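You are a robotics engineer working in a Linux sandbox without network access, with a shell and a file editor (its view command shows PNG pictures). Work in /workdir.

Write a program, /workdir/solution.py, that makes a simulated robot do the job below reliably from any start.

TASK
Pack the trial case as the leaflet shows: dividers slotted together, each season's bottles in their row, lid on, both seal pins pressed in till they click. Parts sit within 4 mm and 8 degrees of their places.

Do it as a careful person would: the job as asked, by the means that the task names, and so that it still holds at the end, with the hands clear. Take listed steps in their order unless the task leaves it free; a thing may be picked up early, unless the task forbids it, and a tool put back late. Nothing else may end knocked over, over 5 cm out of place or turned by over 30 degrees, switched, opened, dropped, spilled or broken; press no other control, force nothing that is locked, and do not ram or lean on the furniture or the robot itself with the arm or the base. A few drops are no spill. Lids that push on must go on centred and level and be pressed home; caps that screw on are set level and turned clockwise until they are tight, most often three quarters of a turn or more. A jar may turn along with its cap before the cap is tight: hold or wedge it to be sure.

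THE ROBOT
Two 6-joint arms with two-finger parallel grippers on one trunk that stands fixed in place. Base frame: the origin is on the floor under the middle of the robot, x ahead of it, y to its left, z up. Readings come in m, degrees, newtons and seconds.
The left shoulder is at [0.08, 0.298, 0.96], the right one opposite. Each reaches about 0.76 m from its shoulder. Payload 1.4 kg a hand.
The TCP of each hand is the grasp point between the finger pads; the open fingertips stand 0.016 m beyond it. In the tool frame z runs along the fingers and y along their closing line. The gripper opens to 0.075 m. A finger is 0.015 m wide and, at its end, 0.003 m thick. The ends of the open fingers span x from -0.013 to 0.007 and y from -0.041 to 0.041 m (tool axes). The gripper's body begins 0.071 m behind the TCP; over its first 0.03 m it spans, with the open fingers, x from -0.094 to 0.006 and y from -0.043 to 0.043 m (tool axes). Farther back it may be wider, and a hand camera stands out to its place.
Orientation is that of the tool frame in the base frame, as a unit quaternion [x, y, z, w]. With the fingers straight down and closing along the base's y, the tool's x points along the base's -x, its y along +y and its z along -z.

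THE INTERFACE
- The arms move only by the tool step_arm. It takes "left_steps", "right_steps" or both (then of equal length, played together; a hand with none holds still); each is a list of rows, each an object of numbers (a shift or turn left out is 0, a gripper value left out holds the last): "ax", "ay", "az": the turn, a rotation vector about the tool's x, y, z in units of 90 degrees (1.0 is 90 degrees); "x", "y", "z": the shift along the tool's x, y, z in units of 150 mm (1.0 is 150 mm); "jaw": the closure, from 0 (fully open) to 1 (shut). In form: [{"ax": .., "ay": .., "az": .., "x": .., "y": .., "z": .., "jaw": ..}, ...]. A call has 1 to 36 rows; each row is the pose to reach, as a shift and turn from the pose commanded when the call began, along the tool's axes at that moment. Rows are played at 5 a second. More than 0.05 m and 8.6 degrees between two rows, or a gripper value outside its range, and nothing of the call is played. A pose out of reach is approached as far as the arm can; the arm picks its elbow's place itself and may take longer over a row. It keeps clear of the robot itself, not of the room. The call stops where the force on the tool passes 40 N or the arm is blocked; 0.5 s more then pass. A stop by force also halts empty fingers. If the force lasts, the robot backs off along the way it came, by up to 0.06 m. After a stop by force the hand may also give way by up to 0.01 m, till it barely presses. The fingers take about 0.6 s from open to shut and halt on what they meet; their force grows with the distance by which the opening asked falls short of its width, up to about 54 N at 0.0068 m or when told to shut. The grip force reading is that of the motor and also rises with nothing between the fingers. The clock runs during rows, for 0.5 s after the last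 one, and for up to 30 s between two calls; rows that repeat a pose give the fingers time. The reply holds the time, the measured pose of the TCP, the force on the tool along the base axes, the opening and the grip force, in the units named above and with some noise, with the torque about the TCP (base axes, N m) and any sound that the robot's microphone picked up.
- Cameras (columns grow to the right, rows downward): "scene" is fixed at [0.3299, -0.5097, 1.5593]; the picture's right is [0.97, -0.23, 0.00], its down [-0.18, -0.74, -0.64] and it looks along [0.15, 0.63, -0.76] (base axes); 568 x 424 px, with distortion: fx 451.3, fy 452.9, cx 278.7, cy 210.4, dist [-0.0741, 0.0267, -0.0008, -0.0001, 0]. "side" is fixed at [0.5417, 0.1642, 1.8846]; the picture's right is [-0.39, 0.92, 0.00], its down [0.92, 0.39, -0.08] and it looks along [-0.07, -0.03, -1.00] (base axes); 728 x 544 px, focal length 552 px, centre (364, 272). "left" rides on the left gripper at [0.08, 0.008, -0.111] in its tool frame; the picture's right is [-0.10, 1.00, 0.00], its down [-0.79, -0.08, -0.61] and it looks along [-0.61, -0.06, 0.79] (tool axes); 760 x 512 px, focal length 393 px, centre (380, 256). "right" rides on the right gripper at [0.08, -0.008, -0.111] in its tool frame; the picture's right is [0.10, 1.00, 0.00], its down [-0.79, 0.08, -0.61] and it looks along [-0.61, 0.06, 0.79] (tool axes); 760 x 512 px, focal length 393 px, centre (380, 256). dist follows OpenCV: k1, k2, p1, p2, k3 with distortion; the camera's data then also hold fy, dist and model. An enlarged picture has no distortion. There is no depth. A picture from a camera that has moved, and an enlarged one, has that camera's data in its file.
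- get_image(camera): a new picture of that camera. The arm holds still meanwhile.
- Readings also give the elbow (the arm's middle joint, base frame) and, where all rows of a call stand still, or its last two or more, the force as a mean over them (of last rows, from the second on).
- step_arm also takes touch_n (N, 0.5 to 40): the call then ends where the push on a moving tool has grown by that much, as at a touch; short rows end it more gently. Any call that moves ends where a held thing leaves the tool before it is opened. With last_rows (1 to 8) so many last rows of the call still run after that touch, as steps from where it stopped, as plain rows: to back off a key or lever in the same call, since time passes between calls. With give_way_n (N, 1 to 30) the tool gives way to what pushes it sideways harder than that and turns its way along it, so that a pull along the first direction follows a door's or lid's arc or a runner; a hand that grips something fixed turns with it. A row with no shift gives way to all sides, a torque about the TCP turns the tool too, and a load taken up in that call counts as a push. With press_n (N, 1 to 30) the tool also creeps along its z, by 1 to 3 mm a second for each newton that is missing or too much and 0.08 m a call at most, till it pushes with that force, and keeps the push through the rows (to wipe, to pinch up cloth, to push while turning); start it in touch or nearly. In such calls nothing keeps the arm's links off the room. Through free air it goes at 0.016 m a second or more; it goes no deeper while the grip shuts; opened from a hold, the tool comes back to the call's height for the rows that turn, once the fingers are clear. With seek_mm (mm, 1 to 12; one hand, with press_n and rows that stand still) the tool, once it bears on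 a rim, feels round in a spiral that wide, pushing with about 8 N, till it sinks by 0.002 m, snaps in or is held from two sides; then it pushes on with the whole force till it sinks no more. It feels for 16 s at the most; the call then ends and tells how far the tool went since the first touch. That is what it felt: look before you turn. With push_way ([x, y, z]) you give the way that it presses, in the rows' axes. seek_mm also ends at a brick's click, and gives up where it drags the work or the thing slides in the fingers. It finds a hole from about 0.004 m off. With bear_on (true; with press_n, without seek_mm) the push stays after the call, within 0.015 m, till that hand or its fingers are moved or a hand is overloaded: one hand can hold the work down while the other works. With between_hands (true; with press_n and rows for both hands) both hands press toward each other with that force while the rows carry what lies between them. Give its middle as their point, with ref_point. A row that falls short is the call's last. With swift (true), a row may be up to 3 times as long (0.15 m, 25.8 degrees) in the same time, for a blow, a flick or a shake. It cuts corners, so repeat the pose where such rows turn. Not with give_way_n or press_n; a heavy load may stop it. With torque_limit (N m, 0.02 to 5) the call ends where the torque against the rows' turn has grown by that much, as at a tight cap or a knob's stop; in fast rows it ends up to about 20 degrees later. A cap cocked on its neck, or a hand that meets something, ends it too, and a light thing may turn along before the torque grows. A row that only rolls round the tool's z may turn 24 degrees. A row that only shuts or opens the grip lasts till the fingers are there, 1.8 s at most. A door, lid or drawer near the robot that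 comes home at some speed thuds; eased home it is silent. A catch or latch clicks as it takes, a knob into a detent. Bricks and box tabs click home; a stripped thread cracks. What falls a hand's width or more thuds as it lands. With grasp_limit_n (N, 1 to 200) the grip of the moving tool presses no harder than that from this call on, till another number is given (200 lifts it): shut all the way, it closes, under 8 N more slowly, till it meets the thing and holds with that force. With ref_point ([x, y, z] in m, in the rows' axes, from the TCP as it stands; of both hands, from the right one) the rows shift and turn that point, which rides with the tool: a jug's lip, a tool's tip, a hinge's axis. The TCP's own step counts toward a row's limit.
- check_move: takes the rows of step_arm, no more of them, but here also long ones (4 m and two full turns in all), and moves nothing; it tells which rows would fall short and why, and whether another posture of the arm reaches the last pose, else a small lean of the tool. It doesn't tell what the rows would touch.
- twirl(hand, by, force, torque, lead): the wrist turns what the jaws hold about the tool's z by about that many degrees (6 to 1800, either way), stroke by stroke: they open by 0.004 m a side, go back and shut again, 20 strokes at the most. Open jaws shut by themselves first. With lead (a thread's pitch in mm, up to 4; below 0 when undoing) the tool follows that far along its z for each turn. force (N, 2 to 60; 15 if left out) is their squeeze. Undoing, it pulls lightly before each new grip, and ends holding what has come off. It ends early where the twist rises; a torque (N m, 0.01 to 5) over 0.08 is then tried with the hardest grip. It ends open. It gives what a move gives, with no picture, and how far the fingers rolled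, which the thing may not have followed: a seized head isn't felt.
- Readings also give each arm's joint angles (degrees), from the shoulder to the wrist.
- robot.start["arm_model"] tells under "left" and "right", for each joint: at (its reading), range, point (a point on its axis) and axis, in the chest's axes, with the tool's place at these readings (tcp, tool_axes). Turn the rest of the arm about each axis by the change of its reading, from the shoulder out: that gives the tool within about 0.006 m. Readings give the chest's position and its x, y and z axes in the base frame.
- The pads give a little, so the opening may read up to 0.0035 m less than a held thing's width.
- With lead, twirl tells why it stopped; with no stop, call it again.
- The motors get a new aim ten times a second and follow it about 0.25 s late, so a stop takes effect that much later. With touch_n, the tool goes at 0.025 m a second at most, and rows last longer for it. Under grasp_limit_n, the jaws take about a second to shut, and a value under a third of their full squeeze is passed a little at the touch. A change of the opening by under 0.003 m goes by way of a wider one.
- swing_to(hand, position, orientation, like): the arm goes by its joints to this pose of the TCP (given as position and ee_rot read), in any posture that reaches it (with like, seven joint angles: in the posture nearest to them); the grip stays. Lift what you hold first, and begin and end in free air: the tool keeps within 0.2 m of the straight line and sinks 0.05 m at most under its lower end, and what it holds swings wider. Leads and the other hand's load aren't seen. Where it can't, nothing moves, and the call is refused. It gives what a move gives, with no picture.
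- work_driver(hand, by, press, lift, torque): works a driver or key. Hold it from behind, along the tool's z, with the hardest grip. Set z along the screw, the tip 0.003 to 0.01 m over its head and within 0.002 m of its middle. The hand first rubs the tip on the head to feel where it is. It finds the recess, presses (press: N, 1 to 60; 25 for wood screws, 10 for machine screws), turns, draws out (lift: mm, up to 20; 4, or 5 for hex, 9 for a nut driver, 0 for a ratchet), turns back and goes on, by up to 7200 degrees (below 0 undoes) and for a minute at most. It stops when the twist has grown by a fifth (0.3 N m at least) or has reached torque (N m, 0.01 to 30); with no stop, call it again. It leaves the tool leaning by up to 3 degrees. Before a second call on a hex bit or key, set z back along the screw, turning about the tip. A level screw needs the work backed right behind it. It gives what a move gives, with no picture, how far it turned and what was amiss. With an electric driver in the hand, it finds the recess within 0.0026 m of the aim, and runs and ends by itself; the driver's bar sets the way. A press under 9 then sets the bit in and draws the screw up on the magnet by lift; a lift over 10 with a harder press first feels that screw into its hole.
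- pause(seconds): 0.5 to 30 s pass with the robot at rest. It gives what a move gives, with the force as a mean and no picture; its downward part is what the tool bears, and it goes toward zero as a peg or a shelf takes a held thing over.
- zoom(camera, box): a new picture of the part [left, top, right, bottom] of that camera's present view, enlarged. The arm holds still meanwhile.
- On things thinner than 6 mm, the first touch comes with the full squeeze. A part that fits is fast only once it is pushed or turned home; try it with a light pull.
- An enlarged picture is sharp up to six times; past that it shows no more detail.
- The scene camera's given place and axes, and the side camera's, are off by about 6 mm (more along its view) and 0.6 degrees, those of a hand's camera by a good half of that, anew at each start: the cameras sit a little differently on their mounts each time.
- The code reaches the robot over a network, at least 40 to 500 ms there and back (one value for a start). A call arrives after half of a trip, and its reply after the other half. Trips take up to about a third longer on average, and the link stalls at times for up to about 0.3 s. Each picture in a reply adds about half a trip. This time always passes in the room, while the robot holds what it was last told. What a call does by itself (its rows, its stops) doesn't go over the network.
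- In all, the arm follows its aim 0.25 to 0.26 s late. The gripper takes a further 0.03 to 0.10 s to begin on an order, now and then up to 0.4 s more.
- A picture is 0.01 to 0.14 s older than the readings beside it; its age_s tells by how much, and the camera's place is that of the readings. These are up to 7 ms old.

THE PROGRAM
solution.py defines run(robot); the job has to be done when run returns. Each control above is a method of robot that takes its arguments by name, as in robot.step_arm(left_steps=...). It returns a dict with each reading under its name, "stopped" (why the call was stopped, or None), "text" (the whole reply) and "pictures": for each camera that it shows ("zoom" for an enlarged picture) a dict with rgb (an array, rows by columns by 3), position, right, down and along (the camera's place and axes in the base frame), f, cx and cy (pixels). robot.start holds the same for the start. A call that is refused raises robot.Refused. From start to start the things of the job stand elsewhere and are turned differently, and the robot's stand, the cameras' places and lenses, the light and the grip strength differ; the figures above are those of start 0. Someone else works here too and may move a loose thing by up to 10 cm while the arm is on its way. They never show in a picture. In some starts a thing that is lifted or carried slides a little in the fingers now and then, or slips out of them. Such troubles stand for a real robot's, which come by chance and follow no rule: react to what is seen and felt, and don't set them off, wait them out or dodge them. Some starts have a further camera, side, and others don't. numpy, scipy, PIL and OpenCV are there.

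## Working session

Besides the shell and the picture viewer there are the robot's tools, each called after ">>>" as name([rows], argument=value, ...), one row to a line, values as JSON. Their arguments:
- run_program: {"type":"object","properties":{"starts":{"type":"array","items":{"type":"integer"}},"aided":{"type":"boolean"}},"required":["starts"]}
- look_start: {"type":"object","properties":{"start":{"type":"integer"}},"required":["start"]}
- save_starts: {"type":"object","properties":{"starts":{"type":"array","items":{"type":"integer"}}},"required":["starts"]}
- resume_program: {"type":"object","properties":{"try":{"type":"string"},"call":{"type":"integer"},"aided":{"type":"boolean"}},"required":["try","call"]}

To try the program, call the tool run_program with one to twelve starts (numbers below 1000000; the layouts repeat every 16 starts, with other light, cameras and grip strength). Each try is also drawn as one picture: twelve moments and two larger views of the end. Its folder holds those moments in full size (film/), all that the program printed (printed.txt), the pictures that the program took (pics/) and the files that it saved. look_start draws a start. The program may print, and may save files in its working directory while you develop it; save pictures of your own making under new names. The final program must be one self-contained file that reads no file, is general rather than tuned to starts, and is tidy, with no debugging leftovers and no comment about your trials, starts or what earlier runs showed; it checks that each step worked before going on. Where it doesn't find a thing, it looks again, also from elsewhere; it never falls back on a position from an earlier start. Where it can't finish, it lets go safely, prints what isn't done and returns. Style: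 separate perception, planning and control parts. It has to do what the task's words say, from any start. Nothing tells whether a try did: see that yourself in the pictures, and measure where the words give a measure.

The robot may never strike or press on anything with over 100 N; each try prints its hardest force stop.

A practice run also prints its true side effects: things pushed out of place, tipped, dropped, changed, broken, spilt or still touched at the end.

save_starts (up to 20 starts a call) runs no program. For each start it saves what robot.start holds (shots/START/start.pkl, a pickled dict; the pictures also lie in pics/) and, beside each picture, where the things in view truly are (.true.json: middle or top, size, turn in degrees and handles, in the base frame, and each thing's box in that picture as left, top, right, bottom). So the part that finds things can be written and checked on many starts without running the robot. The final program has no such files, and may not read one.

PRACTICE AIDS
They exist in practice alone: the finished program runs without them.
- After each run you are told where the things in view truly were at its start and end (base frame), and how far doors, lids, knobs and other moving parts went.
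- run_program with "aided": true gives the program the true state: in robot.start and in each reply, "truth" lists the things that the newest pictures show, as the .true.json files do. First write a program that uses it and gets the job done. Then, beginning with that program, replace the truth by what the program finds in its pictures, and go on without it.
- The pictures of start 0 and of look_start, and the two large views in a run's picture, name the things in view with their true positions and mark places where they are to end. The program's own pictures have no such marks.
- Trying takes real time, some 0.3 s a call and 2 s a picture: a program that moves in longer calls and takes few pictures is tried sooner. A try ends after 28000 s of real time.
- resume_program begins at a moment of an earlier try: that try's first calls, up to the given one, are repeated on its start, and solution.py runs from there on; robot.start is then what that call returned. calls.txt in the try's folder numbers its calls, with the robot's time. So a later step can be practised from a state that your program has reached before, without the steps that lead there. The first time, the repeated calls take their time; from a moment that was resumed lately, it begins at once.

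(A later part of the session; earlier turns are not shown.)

>>> run_program(starts=[14], aided=true)

```text
start 14: the program ran to its end; ended at 3 s after 6 calls; force stops 0; side effects: none; picture: runs/002_start14/film.png
truly, at the start (base frame, m): long divider middle [0.493, 0.49, 0.774], turned -90.0 degrees; long divider middle [0.529, 0.49, 0.774], turned -90.0 degrees; short divider middle [0.385, 0.49, 0.774], turned -90.0 degrees; short divider middle [0.421, 0.49, 0.774], turned -90.0 degrees; short divider middle [0.457, 0.49, 0.774], turned -90.0 degrees; spring feed bottle middle [0.477, -0.357, 0.789], turned 108.0 degrees; spring feed bottle middle [0.489, -0.002, 0.789], turned -140.0 degrees; spring feed bottle middle [0.378, 0.381, 0.789], turned 65.0 degrees; summer feed bottle middle [0.499, -0.165, 0.789], turned 168.0 degrees; summer feed bottle middle [0.402, -0.23, 0.789], turned -157.0 degrees; summer feed bottle middle [0.662, -0.154, 0.789], turned 78.0 degrees; autumn feed bottle middle [0.485, -0.077, 0.789], turned 43.0 degrees; autumn feed bottle middle [0.576, -0.276, 0.789], turned -108.0 degrees; autumn feed bottle middle [0.374, 0.049, 0.789], turned 131.0 degrees; winter feed bottle middle [0.637, 0.006, 0.789], turned -53.0 degrees; winter feed bottle middle [0.371, -0.061, 0.789], turned -99.0 degrees
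truly, at the end (base frame, m): long divider middle [0.493, 0.49, 0.774], turned -90.0 degrees; long divider middle [0.529, 0.49, 0.774], turned -90.0 degrees; short divider middle [0.385, 0.49, 0.774], turned -90.0 degrees; short divider middle [0.421, 0.49, 0.774], turned -90.0 degrees; short divider middle [0.457, 0.49, 0.774], turned -90.0 degrees; spring feed bottle middle [0.477, -0.357, 0.789], turned 108.0 degrees; spring feed bottle middle [0.489, -0.002, 0.789], turned -140.0 degrees; spring feed bottle middle [0.378, 0.381, 0.789], turned 65.0 degrees; summer feed bottle middle [0.499, -0.165, 0.789], turned 168.0 degrees; summer feed bottle middle [0.402, -0.23, 0.789], turned -157.0 degrees; summer feed bottle middle [0.662, -0.154, 0.789], turned 78.0 degrees; autumn feed bottle middle [0.485, -0.077, 0.789], turned 43.0 degrees; autumn feed bottle middle [0.576, -0.276, 0.789], turned -108.0 degrees; autumn feed bottle middle [0.374, 0.049, 0.789], turned 131.0 degrees; winter feed bottle middle [0.637, 0.006, 0.789], turned -53.0 degrees; winter feed bottle middle [0.371, -0.061, 0.789], turned -99.0 degrees
 times; it has an f, cx and cy of its own
dict_keys(['stopped', 'text', '3.37 times; it has an f, cx and cy of its own', 'truth', 'pictures'])
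[{'name': 'long divider', 'centre': [0.493, 0.49, 0.774], 'size': [0.18, 0.003, 0.056], 'yaw': -90.0, 'tilt': 0, 'foot_top_z': [0.746, 0.802]}, {'name': 'long divider', 'centre': [0.529, 0.49, 0.774], 'size': [0.18, 0.003, 0.056], 'yaw': -90.0, 'tilt': 0, 'foot_top_z': [0.746, 0.802]}, {'name': 'short divider', 'centre': [0.385, 0.49, 0.774], 'size': [0.134, 0.003, 0.056], 'yaw': -90.0, 'tilt': 0, 'foot_top_z': [0.746, 0.802]}, {'name': 'short divider', 'centre': [0.421, 0.49, 0.774], 'size': [0.134, 0.003, 0.056], 'yaw': -90.0, 'tilt': 0, 'foot_top_z': [0.746, 0.802]}, {'name': 'short divider', 'centre': [0.457, 0.49, 0.774], 'size': [0.134, 0.003, 0.056], 'yaw': -90.0, 'tilt': 0, 'foot_top_z': [0.746, 0.802]}, {'name': 'spring feed bottle', 'centre': [0.477, -0.357, 0.789], 'size': [0.04, 0.04, 0.098], 'yaw': 108.0, 'tilt': 0, 'foot_top_z': [0.74, 0.838]}, {'name': 'spring feed bottle', 'centre': [0.489, -0.002, 0.789], 'size': [0.04, 0.04, 0.098], 'yaw': -140.0, 'tilt': 0, 'foot_top_z': [0.74, 0.838]}, {'name': 'spring feed bottle', 'centre': [0.378, 0.381, 0.789], 'size': [0.04, 0.04, 0.098], 'yaw': 65.0, 'tilt': 0, 'foot_top_z': [0.74, 0.838]}, {'name': 'summer feed bottle', 'centre': [0.499, -0.165, 0.789], 'size': [0.04, 0.04, 0.098], 'yaw': 168.0, 'tilt': 0, 'foot_top_z': [0.74, 0.838]}, {'name': 'summer feed bottle', 'centre': [0.402, -0.23, 0.789], 'size': [0.04, 0.04, 0.098], 'yaw': -157.0, 'tilt': 0, 'foot_top_z': [0.74, 0.838]}, {'name': 'summer feed bottle', 'centre': [0.662, -0.154, 0.789], 'size': [0.04, 0.04, 0.098], 'yaw': 78.0, 'tilt': 0, 'foot_top_z': [0.74, 0.838]}, {'name': 'autumn feed bottle', 'centre': [0.485, -0.077, 0.789], 'size': [0.04, 0.04, 0.098], 'yaw': 43.0, 'tilt': 0, 'foot_top_z': [0.74, 0.838]}, {'name': 'autumn feed bottle', 'centre':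 [0.576, -0.276, 0.789], 'size': [0.04, 0.04, 0.098], 'yaw': -108.0, 'tilt': 0, 'foot_top_z': [0.74, 0.838]}, {'name': 'autumn feed bottle', 'centre': [0.374, 0.049, 0.789], 'size': [0.04, 0.04, 0.098], 'yaw': 131.0, 'tilt': 0, 'foot_top_z': [0.74, 0.838]}, {'name': 'winter feed bottle', 'centre': [0.637, 0.006, 0.789], 'size': [0.04, 0.04, 0.098], 'yaw': -53.0, 'tilt': 0, 'foot_top_z': [0.74, 0.838]}, {'name': 'winter feed bottle', 'centre': [0.371, -0.061, 0.789], 'size': [0.04, 0.04, 0.098], 'yaw': -99.0, 'tilt': 0, 'foot_top_z': [0.74, 0.838]}]
```

```bash
cd /workdir; ls -R runs/002_start14; cat runs/002_start14/calls.txt; cut -c1-400 runs/002_start14/printed.txt | head -12
```

```text
runs/002_start14:
calls.txt
case.png
film
film.png
leaf.png
leaf1.png
leaf2.png
leaf3.png
leaf4.png
pics
printed.txt
solution.py

runs/002_start14/film:
00_0s.png
01_0s.png
02_0s.png
03_0s.png
04_0s.png
05_0s.png
06_3s.png
07_3s.png
08_3s.png
09_3s.png
10_3s.png
11_3s.png

runs/002_start14/pics:
000_left.json
000_left.png
000_right.json
000_right.png
000_scene.json
000_scene.png
000_side.json
000_side.png
001_zoom.json
001_zoom.png
002_zoom.json
002_zoom.png
003_zoom.json
003_zoom.png
004_zoom.json
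004_zoom.png
005_zoom.json
005_zoom.png
006_zoom.json
006_zoom.png
1 0.2 s zoom
2 0.8 s zoom
3 1.3 s zoom
4 1.8 s zoom
5 2.3 s zoom
6 2.9 s zoom
[{'name': 'long divider', 'centre': [0.493, 0.49, 0.774], 'size': [0.18, 0.003, 0.056], 'yaw': -90.0, 'tilt': 0, 'foot_top_z': [0.746, 0.802]}, {'name': 'long divider', 'centre': [0.529, 0.49, 0.774], 'size': [0.18, 0.003, 0.056], 'yaw': -90.0, 'tilt': 0, 'foot_top_z': [0.746, 0.802]}, {'name': 'short divider', 'centre': [0.385, 0.49, 0.774], 'size': [0.134, 0.003, 0.056], 'yaw': -90.0, 'tilt': 0,
leaf {'position': array([-0.0286, -0.2532,  1.7436]), 'right': array([ 0.5138, -0.8579,  0.    ]), 'down': array([-0.6971, -0.4175, -0.5828]), 'along': array([ 0.5   ,  0.2995, -0.8126]), 'f': 1014.8, 'cx': 143.4, 'cy': 412.1, 'age_s': 0.071, 'rgb': (421, 568, 3)}
1.93 times; it has an f, cx and cy of its own
dict_keys(['stopped', 'text', '1.93 times; it has an f, cx and cy of its own', 'truth', 'pictures'])
[{'name': 'long divider', 'centre': [0.493, 0.49, 0.774], 'size': [0.18, 0.003, 0.056], 'yaw': -90.0, 'tilt': 0, 'foot_top_z': [0.746, 0.802]}, {'name': 'long divider', 'centre': [0.529, 0.49, 0.774], 'size': [0.18, 0.003, 0.056], 'yaw': -90.0, 'tilt': 0, 'foot_top_z': [0.746, 0.802]}, {'name': 'short divider', 'centre': [0.385, 0.49, 0.774], 'size': [0.134, 0.003, 0.056], 'yaw': -90.0, 'tilt': 0,
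leaf1 {'position': array([-0.0286, -0.2532,  1.7436]), 'right': array([ 0.5138, -0.8579,  0.    ]), 'down': array([-0.6971, -0.4175, -0.5828]), 'along': array([ 0.5   ,  0.2995, -0.8126]), 'f': 2174.3, 'cx': 110.9, 'cy': 836.0, 'age_s': 0.067, 'rgb': (421, 568, 3)}
4.14 times; it has an f, cx and cy of its own
dict_keys(['stopped', 'text', '4.14 times; it has an f, cx and cy of its own', 'truth', 'pictures'])
[{'name': 'long divider', 'centre': [0.493, 0.49, 0.774], 'size': [0.18, 0.003, 0.056], 'yaw': -90.0, 'tilt': 0, 'foot_top_z': [0.746, 0.802]}, {'name': 'long divider', 'centre': [0.529, 0.49, 0.774], 'size': [0.18, 0.003, 0.056], 'yaw': -90.0, 'tilt': 0, 'foot_top_z': [0.746, 0.802]}, {'name': 'short divider', 'centre': [0.385, 0.49, 0.774], 'size': [0.134, 0.003, 0.056], 'yaw': -90.0, 'tilt': 0,
leaf2 {'position': array([-0.0286, -0.2532,  1.7436]), 'right': array([ 0.5138, -0.8579,  0.    ]), 'down': array([-0.6971, -0.4175, -0.5828]), 'along': array([ 0.5   ,  0.2995, -0.8126]), 'f': 2177.9, 'cx': -182.3, 'cy': 671.1, 'age_s': 0.073, 'rgb': (421, 568, 3)}
4.15 times; it has an f, cx and cy of its own
dict_keys(['stopped', 'text', '4.15 times; it has an f, cx and cy of its own', 'truth', 'pictures'])
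```

View /workdir/runs/002_start14/film.png

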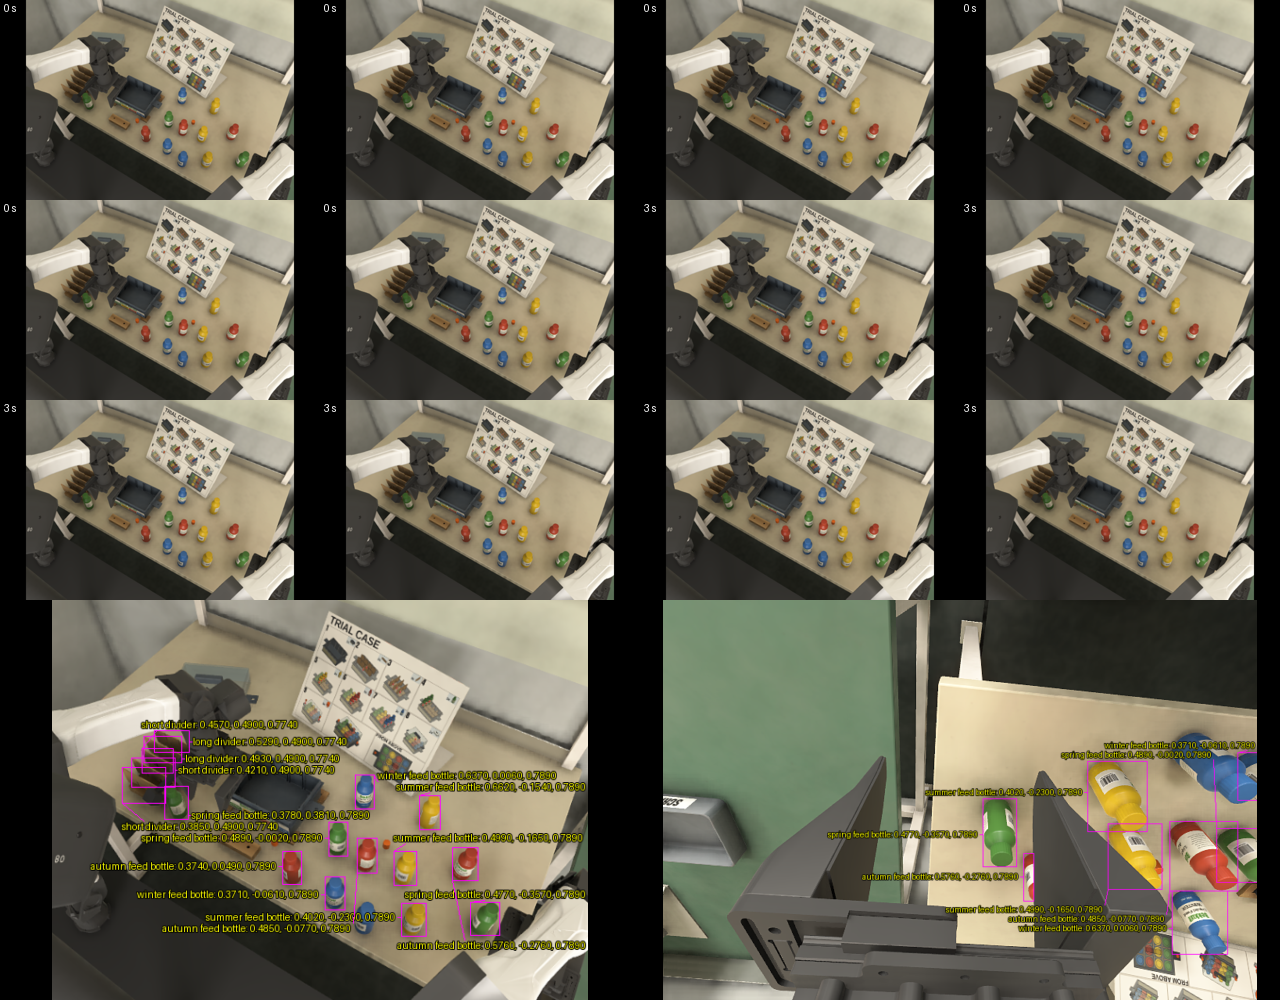

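```bash
cd /workdir; cat > tmp/cat.py <<'E'
import sys, cv2, numpy as np
out=sys.argv[1]; n=int(sys.argv[2]); fs=sys.argv[3:]
ims=[cv2.imread(f) for f in fs]
h=max(i.shape[0] for i in ims); w=max(i.shape[1] for i in ims)
P=[]
for f,i in zip(fs,ims):
    c=np.zeros((h,w,3),np.uint8); c[:i.shape[0],:i.shape[1]]=i
    cv2.putText(c,f.split('/')[-1][:-4],(5,15),0,0.5,(0,0,255),1)
    P.append(c)
while len(P)%n: P.append(np.zeros((h,w,3),np.uint8))
M=np.vstack([np.hstack(P[k:k+n]) for k in range(0,len(P),n)])
if M.shape[1]>1600:
    s=1600/M.shape[1]; M=cv2.resize(M,None,fx=s,fy=s,interpolation=cv2.INTER_AREA)
cv2.imwrite(out,M)
E
R=runs/002_start14; python3 tmp/cat.py tmp/a.png 2 $R/leaf.png $R/case.png $R/leaf1.png $R/leaf2.png $R/leaf3.png $R/leaf4.png
```

```text
(no output)
```

View /workdir/tmp/a.png

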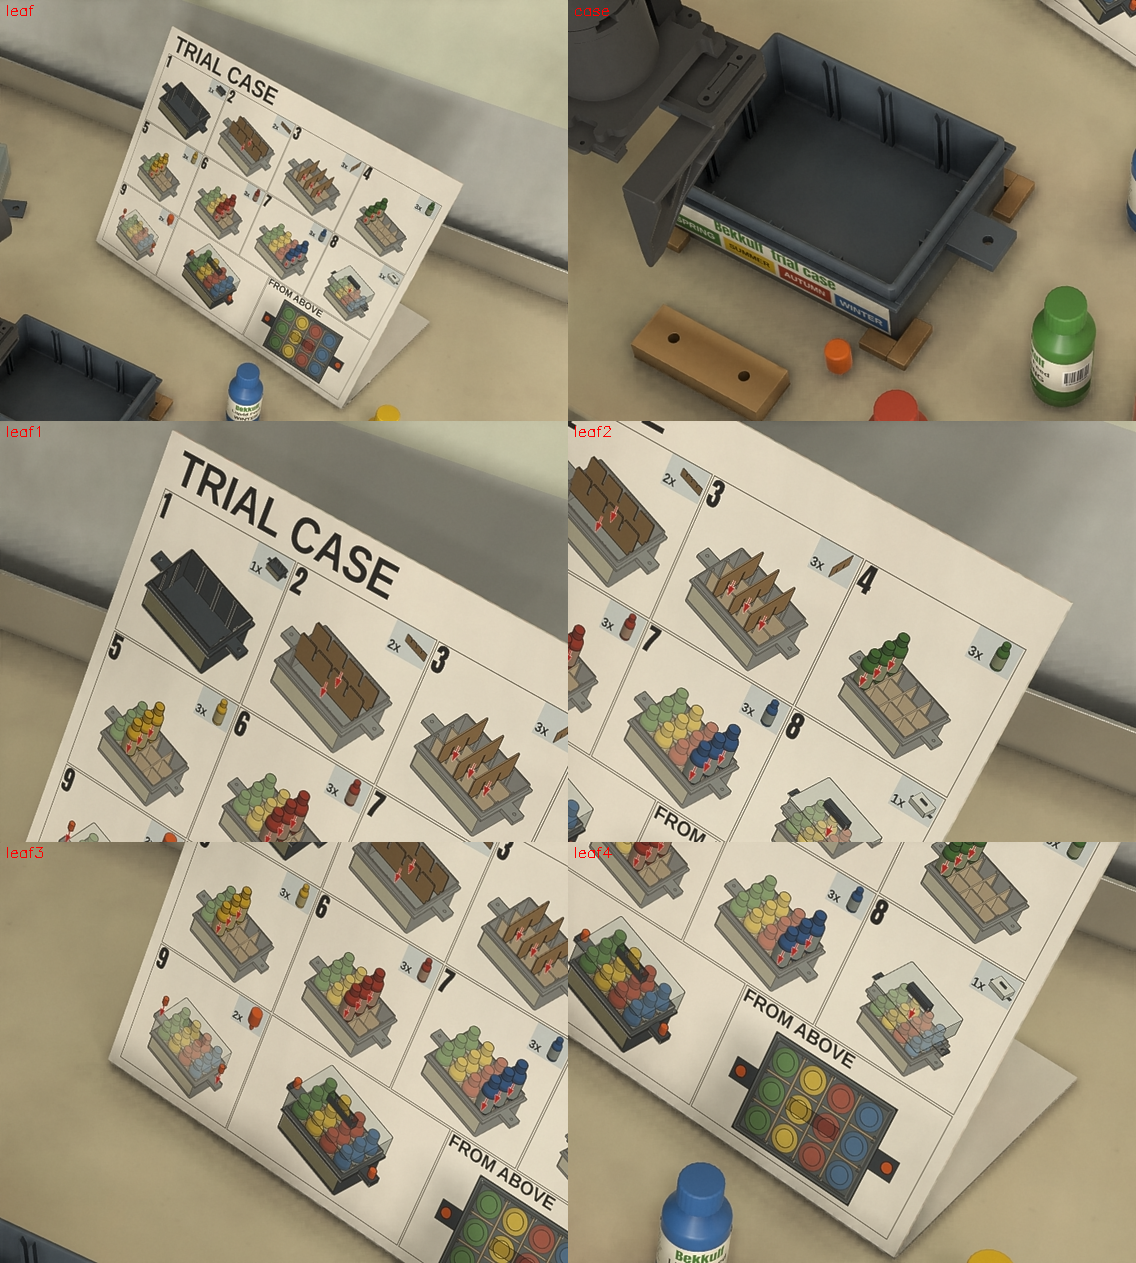

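```bash
cd /workdir; cat > solution.py <<'E'
import numpy as np, cv2, pickle, time
def proj(p,X):
    d=np.array(X)-p['position']; x,y,z=d@p['right'],d@p['down'],d@p['along']
    x/=z;y/=z
    if 'dist' in p:
        k=p['dist']; r=x*x+y*y; s=1+k[0]*r+k[1]*r*r; x*=s;y*=s
    return np.array([p['cx']+p['f']*x,p['cy']+p.get('fy',p['f'])*y]),z
def run(robot):
    log=[]
    S=robot.start['pictures']
    def z(name, cam, X, k):
        p=S[cam]; uv,_=proj(p,X); h,w=p['rgb'].shape[:2]
        box=[uv[0]-w/k/2,uv[1]-h/k/2,uv[0]+w/k/2,uv[1]+h/k/2]
        t=time.time()
        try: r=robot.zoom(camera=cam, box=[float(b) for b in box])
        except robot.Refused as e:
            print(name,e); return
        p=r['pictures']['zoom']; log.append((name,p))
        print(name,r['text'],time.time()-t)
        cv2.imwrite(name+'.png',p['rgb'][:,:,::-1])
    t=time.time()
    r=robot.step_arm(left_steps=[{'x':0.1*i} for i in range(1,9)],right_steps=[{'y':-0.2*i} for i in range(1,9)])
    print(time.time()-t, r['text'], r.keys(), r['pictures'].keys())
    t=time.time()
    r=robot.check_move(left_steps=[{'x':-3}])
    print(time.time()-t, r)
    t=time.time()
    r=robot.pause(seconds=0.5)
    print(time.time()-t, r)
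    for cam in S:
        if cam in('left','right'): continue
        z(cam+'_case',cam,[0.5,0.24,0.78],4)
        z(cam+'_rack',cam,[0.457,0.49,0.78],4.5)
        z(cam+'_lid',cam,[0.71,0.53,0.78],4)
        z(cam+'_pin',cam,[0.37,0.37,0.75],6)
        z(cam+'_ear',cam,[0.5,0.35,0.78],6)
        z(cam+'_ear2',cam,[0.5,0.12,0.78],6)
    pickle.dump(log,open('log.pkl','wb'))
E
```

```text
(no output)
```

>>> run_program(starts=[0])

```text
start 0: the program ran to its end; ended at 7 s after 15 calls; force stops 0; side effects: none; picture: runs/003_start0/film.png
truly, at the start (base frame, m): long divider middle [0.493, 0.49, 0.774], turned -90.0 degrees; long divider middle [0.529, 0.49, 0.774], turned -90.0 degrees; short divider middle [0.385, 0.49, 0.774], turned -90.0 degrees; short divider middle [0.421, 0.49, 0.774], turned -90.0 degrees; short divider middle [0.457, 0.49, 0.774], turned -90.0 degrees; spring feed bottle middle [0.698, 0.146, 0.789], turned 110.0 degrees; spring feed bottle middle [0.347, -0.034, 0.789], turned 94.0 degrees; spring feed bottle middle [0.413, 0.107, 0.789], turned -147.0 degrees; summer feed bottle middle [0.6, -0.257, 0.789], turned 162.0 degrees; summer feed bottle middle [0.51, -0.019, 0.789], turned -108.0 degrees; summer feed bottle middle [0.333, -0.167, 0.789], turned -94.0 degrees; autumn feed bottle middle [0.464, -0.163, 0.789], turned -9.0 degrees; autumn feed bottle middle [0.409, 0.002, 0.789], turned 98.0 degrees; autumn feed bottle middle [0.628, 0.01, 0.789], turned -15.0 degrees; winter feed bottle middle [0.576, -0.141, 0.789], turned -46.0 degrees; winter feed bottle middle [0.337, 0.099, 0.789], turned -119.0 degrees
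truly, at the end (base frame, m): long divider middle [0.493, 0.49, 0.774], turned -90.0 degrees; long divider middle [0.529, 0.49, 0.774], turned -90.0 degrees; short divider middle [0.385, 0.49, 0.774], turned -90.0 degrees; short divider middle [0.421, 0.49, 0.774], turned -90.0 degrees; short divider middle [0.457, 0.49, 0.774], turned -90.0 degrees; spring feed bottle middle [0.698, 0.146, 0.789], turned 110.0 degrees; spring feed bottle middle [0.347, -0.034, 0.789], turned 94.0 degrees; spring feed bottle middle [0.413, 0.107, 0.789], turned -147.0 degrees; summer feed bottle middle [0.6, -0.257, 0.789], turned 162.0 degrees; summer feed bottle middle [0.51, -0.019, 0.789], turned -108.0 degrees; summer feed bottle middle [0.333, -0.167, 0.789], turned -94.0 degrees; autumn feed bottle middle [0.464, -0.163, 0.789], turned -9.0 degrees; autumn feed bottle middle [0.409, 0.002, 0.789], turned 98.0 degrees; autumn feed bottle middle [0.628, 0.01, 0.789], turned -15.0 degrees; winter feed bottle middle [0.576, -0.141, 0.789], turned -46.0 degrees; winter feed bottle middle [0.337, 0.099, 0.789], turned -119.0 degrees
9, 0.2672, 0.9751]\nleft_ee_rot: [-0.001, 1.0, 0.002, 0.0]\nleft_wrist_force: [1.2, 0.6, 0.1]\nleft_mean force: [1.2, -0.01, 1.0]\nleft_torque: [-0.03, 0.01, 0.0]\nleft_width: 0.0749\nleft_finger_force: 0.2\nleft_joint angles: [9.6, -16.2, 0.0, 119.5, 76.7, 90.2, 9.8]\nleft_elbow: [0.007, 0.309, 1.2139]\nright_position: [0.2734, -0.2548, 0.9759]\nright_ee_rot: [0.0, 1.0, -0.004, 0.001]\nright_wrist_force: [0.7, 0.6, 0.1]\nright_mean force: [1.09, 0.46, 0.47]\nright_torque: [-0.04, -0.03, -0.03]\nright_width: 0.0749\nright_finger_force: 0.0\nright_joint angles: [10.3, -2.4, 0.0, 107.8, 74.5, 90.5, 10.3]\nright_elbow: [0.0689, -0.2981, 1.224]\nchest position: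 [0.0, 0.0001, 0.9601]\nchest axes: [[1.0, 0.0, 0.0], [0.0, 1.0, 0.0], [0.0, 0.0, 1.0]]', 'clock': 3.6, 'left_position': [0.2119, 0.2672, 0.9751], 'left_ee_rot': [-0.001, 1.0, 0.002, 0.0], 'left_wrist_force': [1.2, 0.6, 0.1], 'left_mean force': [1.2, -0.01, 1.0], 'left_torque': [-0.03, 0.01, 0.0], 'left_width': 0.0749, 'left_finger_force': 0.2, 'left_joint angles': [9.6, -16.2, 0.0, 119.5, 76.7, 90.2, 9.8], 'left_elbow': [0.007, 0.309, 1.2139], 'right_position': [0.2734, -0.2548, 0.9759], 'right_ee_rot': [0.0, 1.0, -0.004, 0.001], 'right_wrist_force': [0.7, 0.6, 0.1], 'right_mean force': [1.09, 0.46, 0.47], 'right_torque': [-0.04, -0.03, -0.03], 'right_width': 0.0749, 'right_finger_force': 0.0, 'right_joint angles': [10.3, -2.4, 0.0, 107.8, 74.5, 90.5, 10.3], 'right_elbow': [0.0689, -0.2981, 1.224], 'chest position': [0.0, 0.0001, 0.9601], 'chest axes': [[1.0, 0.0, 0.0], [0.0, 1.0, 0.0], [0.0, 0.0, 1.0]], 'pictures': {}}
scene_case 3.97 times; it has an f, cx and cy of its own 0.9831750392913818
scene_rack 4.42 times; it has an f, cx and cy of its own 0.6385414600372314
scene_lid 3.90 times; it has an f, cx and cy of its own 0.5788908004760742
scene_pin 5.94 times; it has an f, cx and cy of its own 0.6225333213806152
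scene_ear 5.94 times; it has an f, cx and cy of its own 0.6936545372009277
scene_ear2 5.97 times; it has an f, cx and cy of its own 0.6414015293121338
side_case 4.00 times; it has an f, cx and cy of its own 0.8643474578857422
side_rack 4.50 times; it has an f, cx and cy of its own 0.6297426223754883
side_lid 4.00 times; it has an f, cx and cy of its own 0.6071727275848389
side_pin 6.00 times; it has an f, cx and cy of its own 0.7239563465118408
side_ear 6.00 times; it has an f, cx and cy of its own 0.6733436584472656
side_ear2 6.00 times; it has an f, cx and cy of its own 0.6871922016143799
```

```bash
cd /workdir; R=runs/003_start0; cut -c1-700 $R/printed.txt | head -22;  python3 tmp/cat.py tmp/a.png 2 $R/scene_*.png; python3 tmp/cat.py tmp/b.png 2 $R/side_{case,rack,lid,pin}.png
```

```text
1.1038739681243896 clock: 2.3
left_position: [0.2118, 0.267, 0.9751]
left_ee_rot: [-0.001, 1.0, 0.002, 0.0]
left_wrist_force: [2.8, -0.9, 1.1]
left_torque: [-0.03, -0.03, -0.02]
left_width: 0.0749
left_finger_force: 0.1
left_joint angles: [9.7, -16.2, 0.0, 119.5, 76.7, 90.2, 9.8]
left_elbow: [0.007, 0.309, 1.2139]
right_position: [0.2734, -0.2549, 0.9759]
right_ee_rot: [0.0, 1.0, -0.004, 0.001]
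right_wrist_force: [2.0, 1.6, 1.9]
right_torque: [-0.05, -0.01, -0.03]
right_width: 0.0749
right_finger_force: 0.0
right_joint angles: [10.2, -2.4, 0.0, 107.9, 74.5, 90.5, 10.3]
right_elbow: [0.0689, -0.2981, 1.224]
left joints allow a turn about the tool's z of: [140.0, -120.0]
right joints allow a turn about the tool's z of: [110.0, -140.0]
chest position: [0.0, 0.0001, 0.9601]
chest axes: [[1.0, 0.0, 0.0], [0.0, 1.0, 0.0], [0.0, 0.0, 1.0]] dict_keys(['stopped', 'text', 'clock', 'left_position', 'left_ee_rot', 'left_wrist_force', 'left_torque', 'left_width', 'left_finger_force', 'left_joint angles', 'left_elbow', 'right_position', 'right_ee_rot', 'right_wrist_force', 'right_torque', 'right_width', 'right_finger_force', 'right_joint angles', 'right_elbow', "left joints allow a turn about the tool's z of", "right joints allow a turn about the tool's z of", 'chest position', 'chest axes', 'pictures']) dict_keys([])
0.21735930442810059 {'stopped': None, 'text': 'left hand would fall short: row 1 (row 1: joint 4 at its end (1 is at the shoulder); short by 0.21 m and 0.0 degrees; no clear posture reaches the last pose from here)', 'left hand would fall short': 'row 1 (row 1: joint 4 at its end (1 is at the shoulder); short by 0.21 m and 0.0 degrees; no clear posture reaches the last pose from here)', 'pictures': {}}
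```

View /workdir/tmp/a.png

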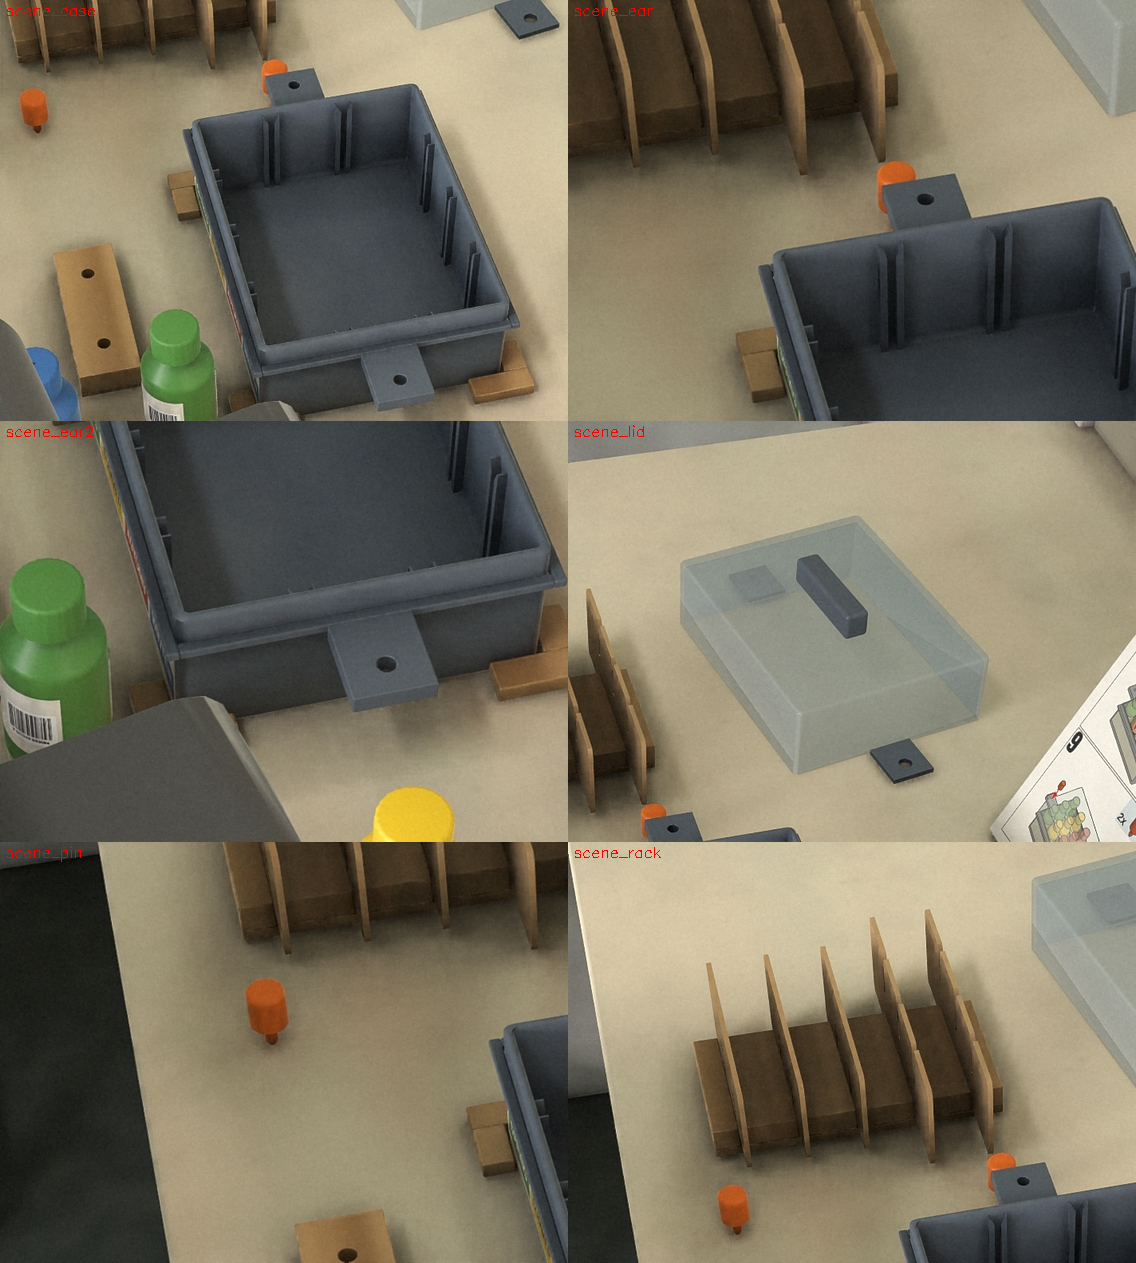

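View /workdir/tmp/b.png

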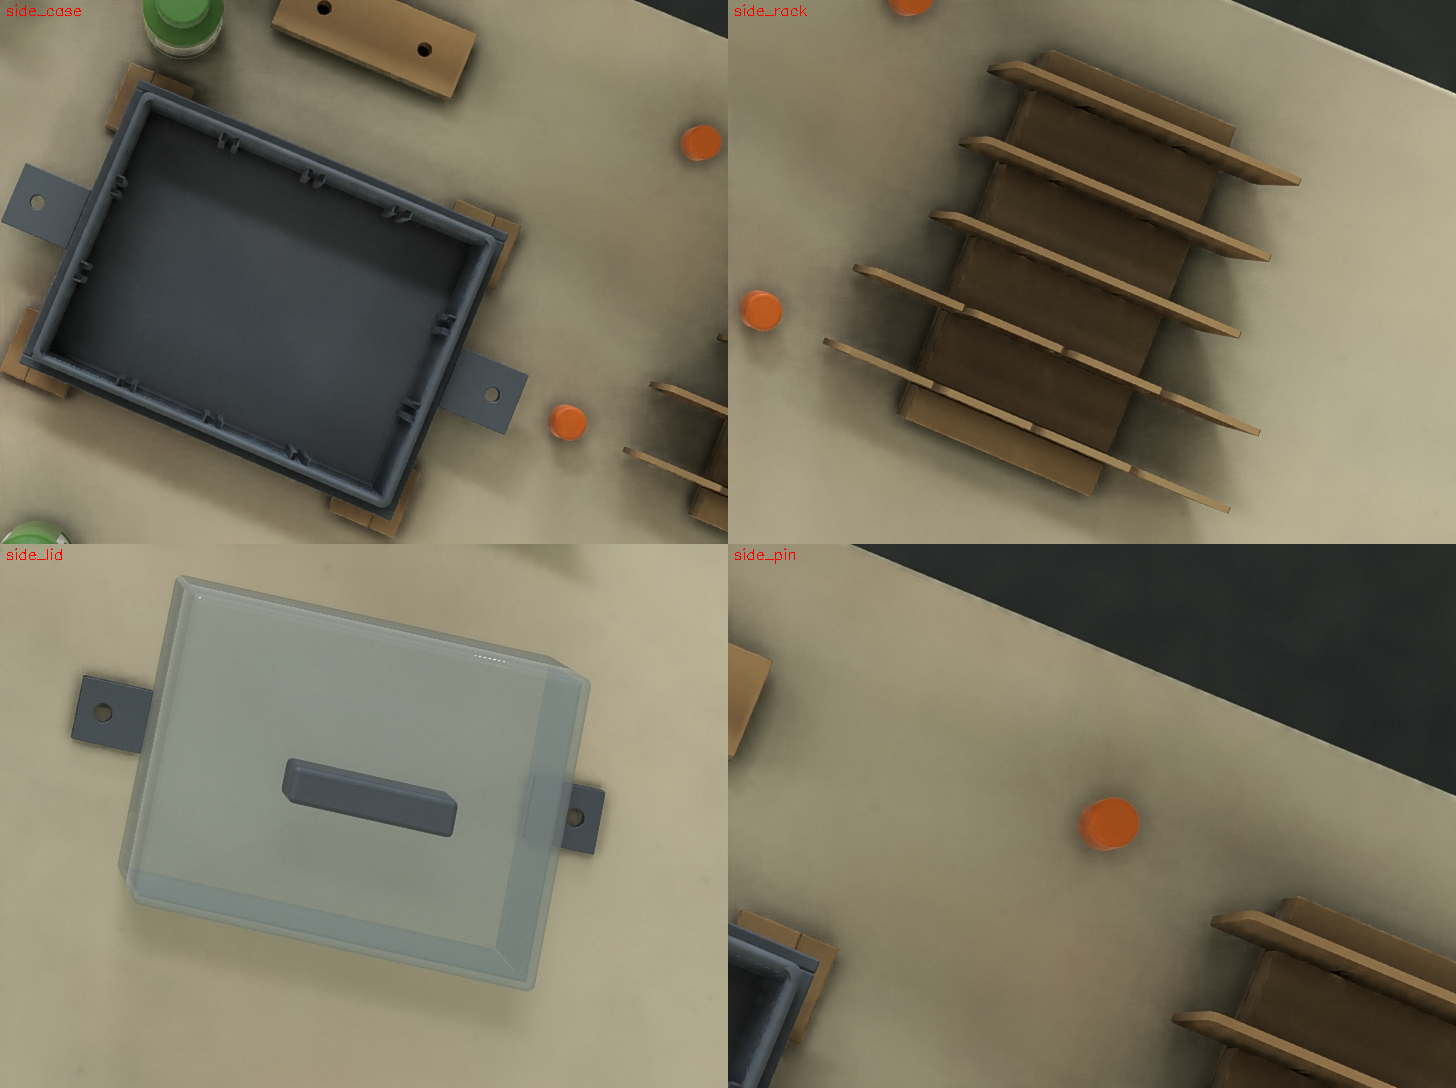

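```bash
cd /workdir; python3 - <<'E'
import pickle, numpy as np
from scipy.spatial.transform import Rotation as Ro
np.set_printoptions(precision=4,suppress=True,linewidth=200)
for s in range(16):
    d=pickle.load(open(f'shots/{s}/start.pkl','rb'))
    for h in ['left','right']:
        p=d['pictures'][h]; R=Ro.from_quat(d[h+'_ee_rot']).as_matrix()
        m=d['arm_model'][h]; P=np.array(m['point'])
        print(s,h,p['rgb'].shape,p['f'],p['cx'],p['cy'],p.get('dist'),R.T@(p['position']-d[h+'_position']),R.T@p['along'],R.T@p['right'], P[0], np.linalg.norm(np.diff(P,axis=0),axis=1))
E
```

```text
0 left (512, 760, 3) 392.7 380.0 256.0 None [ 0.0798  0.0077 -0.1105] [-0.6092 -0.0602  0.7907] [-0.0974  0.9952  0.0007] [ 0.06    0.3    -0.0409] [0.0455 0.     0.264  0.2522 0.084  0.0529]
0 right (512, 760, 3) 392.7 380.0 256.0 None [ 0.0796 -0.0072 -0.1122] [-0.61    0.0601  0.7901] [ 0.0968  0.9953 -0.001 ] [ 0.06   -0.3    -0.0409] [0.0455 0.     0.264  0.2522 0.084  0.0529]
1 left (512, 760, 3) 392.7 380.0 256.0 None [ 0.0807  0.0075 -0.1106] [-0.6088 -0.0625  0.7908] [-0.0992  0.9951  0.0024] [ 0.06    0.3    -0.0409] [0.0455 0.     0.264  0.2523 0.0838 0.0531]
1 right (512, 760, 3) 392.7 380.0 256.0 None [ 0.0804 -0.0083 -0.1121] [-0.6094  0.0572  0.7909] [0.0963 0.9954 0.0022] [ 0.06   -0.3    -0.0409] [0.0455 0.     0.264  0.2522 0.0838 0.053 ]
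2 left (512, 760, 3) 392.7 380.0 256.0 None [ 0.0811  0.0084 -0.1105] [-0.6095 -0.0594  0.7905] [-0.0979  0.9952 -0.0008] [ 0.06    0.3    -0.0409] [0.0455 0.     0.264  0.2523 0.0839 0.053 ]
2 right (512, 760, 3) 392.7 380.0 256.0 None [ 0.0815 -0.0087 -0.1122] [-0.6089  0.0608  0.7909] [ 0.0962  0.9954 -0.0024] [ 0.06   -0.3    -0.0409] [0.0455 0.     0.264  0.2523 0.0839 0.053 ]
3 left (512, 760, 3) 392.7 380.0 256.0 None [ 0.0796  0.0074 -0.1106] [-0.6091 -0.0622  0.7907] [-0.1005  0.995   0.0008] [ 0.06    0.3    -0.0409] [0.0455 0.     0.264  0.2523 0.0839 0.053 ]
3 right (512, 760, 3) 392.7 380.0 256.0 None [ 0.0796 -0.0073 -0.1122] [-0.6101  0.0576  0.7902] [0.0947 0.9955 0.0004] [ 0.06   -0.3    -0.0409] [0.0455 0.     0.2641 0.2522 0.0839 0.0529]
4 left (512, 760, 3) 392.7 380.0 256.0 None [ 0.0801  0.0073 -0.1106] [-0.6089 -0.0596  0.7909] [-0.0982  0.9951 -0.0005] [ 0.06    0.3    -0.0409] [0.0455 0.     0.264  0.2523 0.0839 0.053 ]
4 right (512, 760, 3) 392.7 380.0 256.0 None [ 0.0795 -0.0077 -0.1121] [-0.6078  0.0591  0.792 ] [0.097  0.9952 0.    ] [ 0.06   -0.3    -0.0409] [0.0455 0.     0.264  0.2522 0.0839 0.053 ]
5 left (512, 760, 3) 392.7 380.0 256.0 None [ 0.0811  0.0072 -0.1106] [-0.6104 -0.0587  0.79  ] [-0.0982  0.9952 -0.0018] [ 0.06    0.3    -0.0409] [0.0455 0.     0.264  0.2522 0.0838 0.053 ]
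5 right (512, 760, 3) 392.7 380.0 256.0 None [ 0.0799 -0.0089 -0.1122] [-0.6095  0.0623  0.7903] [ 0.0978  0.9952 -0.003 ] [ 0.06   -0.3    -0.0409] [0.0455 0.     0.264  0.2523 0.0839 0.0529]
6 left (512, 760, 3) 392.7 380.0 256.0 None [ 0.0799  0.0085 -0.1108] [-0.6094 -0.0597  0.7906] [-0.0968  0.9952  0.0004] [ 0.06    0.3    -0.0409] [0.0455 0.     0.264  0.2523 0.0838 0.053 ]
6 right (512, 760, 3) 392.7 380.0 256.0 None [ 0.0812 -0.0074 -0.1119] [-0.6102  0.0606  0.79  ] [ 0.0985  0.9951 -0.0003] [ 0.06   -0.3    -0.0409] [0.0455 0.     0.264  0.2522 0.0839 0.0529]
7 left (512, 760, 3) 392.7 380.0 256.0 None [ 0.0798  0.0083 -0.1106] [-0.6094 -0.0573  0.7908] [-0.095   0.9954 -0.0011] [ 0.06    0.3    -0.0409] [0.0455 0.     0.264  0.2523 0.0838 0.053 ]
7 right (512, 760, 3) 392.7 380.0 256.0 None [ 0.0805 -0.0067 -0.112 ] [-0.6104  0.0606  0.7897] [0.0998 0.9951 0.0007] [ 0.06   -0.3    -0.0409] [0.0455 0.     0.2641 0.2521 0.0839 0.053 ]
8 left (512, 760, 3) 392.7 380.0 256.0 None [ 0.08    0.007  -0.1107] [-0.6096 -0.0594  0.7904] [-0.0969  0.9952  0.0002] [ 0.06    0.3    -0.0409] [0.0455 0.     0.264  0.2522 0.0839 0.053 ]
8 right (512, 760, 3) 392.7 380.0 256.0 None [ 0.0796 -0.0076 -0.1121] [-0.6101  0.0598  0.79  ] [0.0991 0.9951 0.0012] [ 0.06   -0.3    -0.0409] [0.0455 0.     0.264  0.2523 0.0838 0.053 ]
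9 left (512, 760, 3) 392.7 380.0 256.0 None [ 0.0795  0.0073 -0.1108] [-0.6084 -0.0596  0.7914] [-0.0971  0.9953  0.0003] [ 0.06    0.3    -0.0409] [0.0455 0.     0.264  0.2522 0.0839 0.053 ]
9 right (512, 760, 3) 392.7 380.0 256.0 None [ 0.0795 -0.0073 -0.1123] [-0.6084  0.058   0.7915] [0.097  0.9952 0.0017] [ 0.06   -0.3    -0.0409] [0.0455 0.     0.264  0.2523 0.0839 0.053 ]
10 left (512, 760, 3) 392.7 380.0 256.0 None [ 0.0794  0.0083 -0.1107] [-0.6085 -0.0605  0.7912] [-0.0991  0.995  -0.0001] [ 0.06    0.3    -0.0409] [0.0455 0.     0.264  0.2522 0.0839 0.0529]
10 right (512, 760, 3) 392.7 380.0 256.0 None [ 0.0801 -0.0067 -0.1121] [-0.6077  0.0604  0.7919] [ 0.0978  0.9953 -0.0009] [ 0.06   -0.3    -0.0409] [0.0455 0.     0.2641 0.2522 0.0839 0.0529]
11 left (512, 760, 3) 392.7 380.0 256.0 None [ 0.0811  0.0076 -0.1103] [-0.6096 -0.059   0.7905] [-0.097   0.9953 -0.0003] [ 0.06    0.3    -0.0409] [0.0455 0.     0.264  0.2522 0.0839 0.0529]
11 right (512, 760, 3) 392.7 380.0 256.0 None [ 0.0807 -0.0085 -0.1121] [-0.61    0.0599  0.7902] [0.0987 0.9951 0.0008] [ 0.06   -0.3    -0.0409] [0.0455 0.     0.264  0.2522 0.0839 0.053 ]
12 left (512, 760, 3) 392.7 380.0 256.0 None [ 0.0797  0.0072 -0.1105] [-0.6102 -0.0581  0.7902] [-0.0977  0.9952 -0.0022] [ 0.06    0.3    -0.0409] [0.0455 0.     0.264  0.2522 0.0839 0.0529]
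12 right (512, 760, 3) 392.7 380.0 256.0 None [ 0.0795 -0.0075 -0.112 ] [-0.6092  0.0619  0.7905] [ 0.0988  0.9951 -0.0017] [ 0.06   -0.3    -0.0409] [0.0455 0.     0.264  0.2522 0.0839 0.053 ]
13 left (512, 760, 3) 392.7 380.0 256.0 None [ 0.0806  0.0072 -0.1109] [-0.6084 -0.06    0.7914] [-0.0972  0.9952  0.0007] [ 0.06    0.3    -0.0409] [0.0455 0.     0.264  0.2523 0.084  0.053 ]
13 right (512, 760, 3) 392.7 380.0 256.0 None [ 0.08   -0.0088 -0.1116] [-0.6095  0.0606  0.7904] [ 0.0984  0.9952 -0.0005] [ 0.06   -0.3    -0.0409] [0.0455 0.     0.264  0.2522 0.0839 0.053 ]
14 left (512, 760, 3) 392.7 380.0 256.0 None [ 0.0808  0.0076 -0.1108] [-0.6104 -0.0607  0.7898] [-0.0988  0.9951  0.0002] [ 0.06    0.3    -0.0409] [0.0455 0.     0.2641 0.2522 0.0839 0.053 ]
14 right (512, 760, 3) 392.7 380.0 256.0 None [ 0.0803 -0.0089 -0.1121] [-0.61    0.0605  0.7901] [ 0.0977  0.9953 -0.0009] [ 0.06   -0.3    -0.0409] [0.0455 0.     0.264  0.2522 0.0838 0.053 ]
15 left (512, 760, 3) 392.7 380.0 256.0 None [ 0.0795  0.0077 -0.1106] [-0.6094 -0.0608  0.7905] [-0.0971  0.9953  0.0017] [ 0.06    0.3    -0.0409] [0.0455 0.     0.264  0.2522 0.0838 0.053 ]
15 right (512, 760, 3) 392.7 380.0 256.0 None [ 0.08   -0.0074 -0.1123] [-0.6088  0.0601  0.7911] [ 0.0978  0.9952 -0.0002] [ 0.06   -0.3    -0.0409] [0.0455 0.     0.264  0.2523 0.0838 0.053 ]
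```

>>> save_starts(starts=[16,17,18,19,20,21,22,23,24,25,26,27,28,29,30,31,1000,54321,777777,123456])

```text
shots/16: start.pkl, pics/000_scene.true.json, pics/000_right.true.json, pics/000_left.true.json, pics/000_side.true.json
shots/17: start.pkl, pics/000_scene.true.json, pics/000_right.true.json, pics/000_left.true.json, pics/000_side.true.json
shots/18: start.pkl, pics/000_scene.true.json, pics/000_right.true.json, pics/000_left.true.json, pics/000_side.true.json
shots/19: start.pkl, pics/000_scene.true.json, pics/000_right.true.json, pics/000_left.true.json, pics/000_side.true.json
shots/20: start.pkl, pics/000_scene.true.json, pics/000_right.true.json, pics/000_left.true.json, pics/000_side.true.json
shots/21: start.pkl, pics/000_scene.true.json, pics/000_right.true.json, pics/000_left.true.json, pics/000_side.true.json
shots/22: start.pkl, pics/000_scene.true.json, pics/000_right.true.json, pics/000_left.true.json, pics/000_side.true.json
shots/23: start.pkl, pics/000_scene.true.json, pics/000_right.true.json, pics/000_left.true.json, pics/000_side.true.json
shots/24: start.pkl, pics/000_scene.true.json, pics/000_right.true.json, pics/000_left.true.json, pics/000_side.true.json
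shots/25: start.pkl, pics/000_scene.true.json, pics/000_right.true.json, pics/000_left.true.json, pics/000_side.true.json
shots/26: start.pkl, pics/000_scene.true.json, pics/000_right.true.json, pics/000_left.true.json, pics/000_side.true.json
shots/27: start.pkl, pics/000_scene.true.json, pics/000_right.true.json, pics/000_left.true.json, pics/000_side.true.json
shots/28: start.pkl, pics/000_scene.true.json, pics/000_right.true.json, pics/000_left.true.json, pics/000_side.true.json
shots/29: start.pkl, pics/000_scene.true.json, pics/000_right.true.json, pics/000_left.true.json, pics/000_side.true.json
shots/30: start.pkl, pics/000_scene.true.json, pics/000_right.true.json, pics/000_left.true.json, pics/000_side.true.json
shots/31: start.pkl, pics/000_scene.true.json, pics/000_right.true.json, pics/000_left.true.json, pics/000_side.true.json
shots/1000: start.pkl, pics/000_scene.true.json, pics/000_right.true.json, pics/000_left.true.json, pics/000_side.true.json
shots/54321: start.pkl, pics/000_scene.true.json, pics/000_right.true.json, pics/000_left.true.json, pics/000_side.true.json
shots/777777: start.pkl, pics/000_scene.true.json, pics/000_right.true.json, pics/000_left.true.json, pics/000_side.true.json
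shots/123456: start.pkl, pics/000_scene.true.json, pics/000_right.true.json, pics/000_left.true.json, pics/000_side.true.json
```

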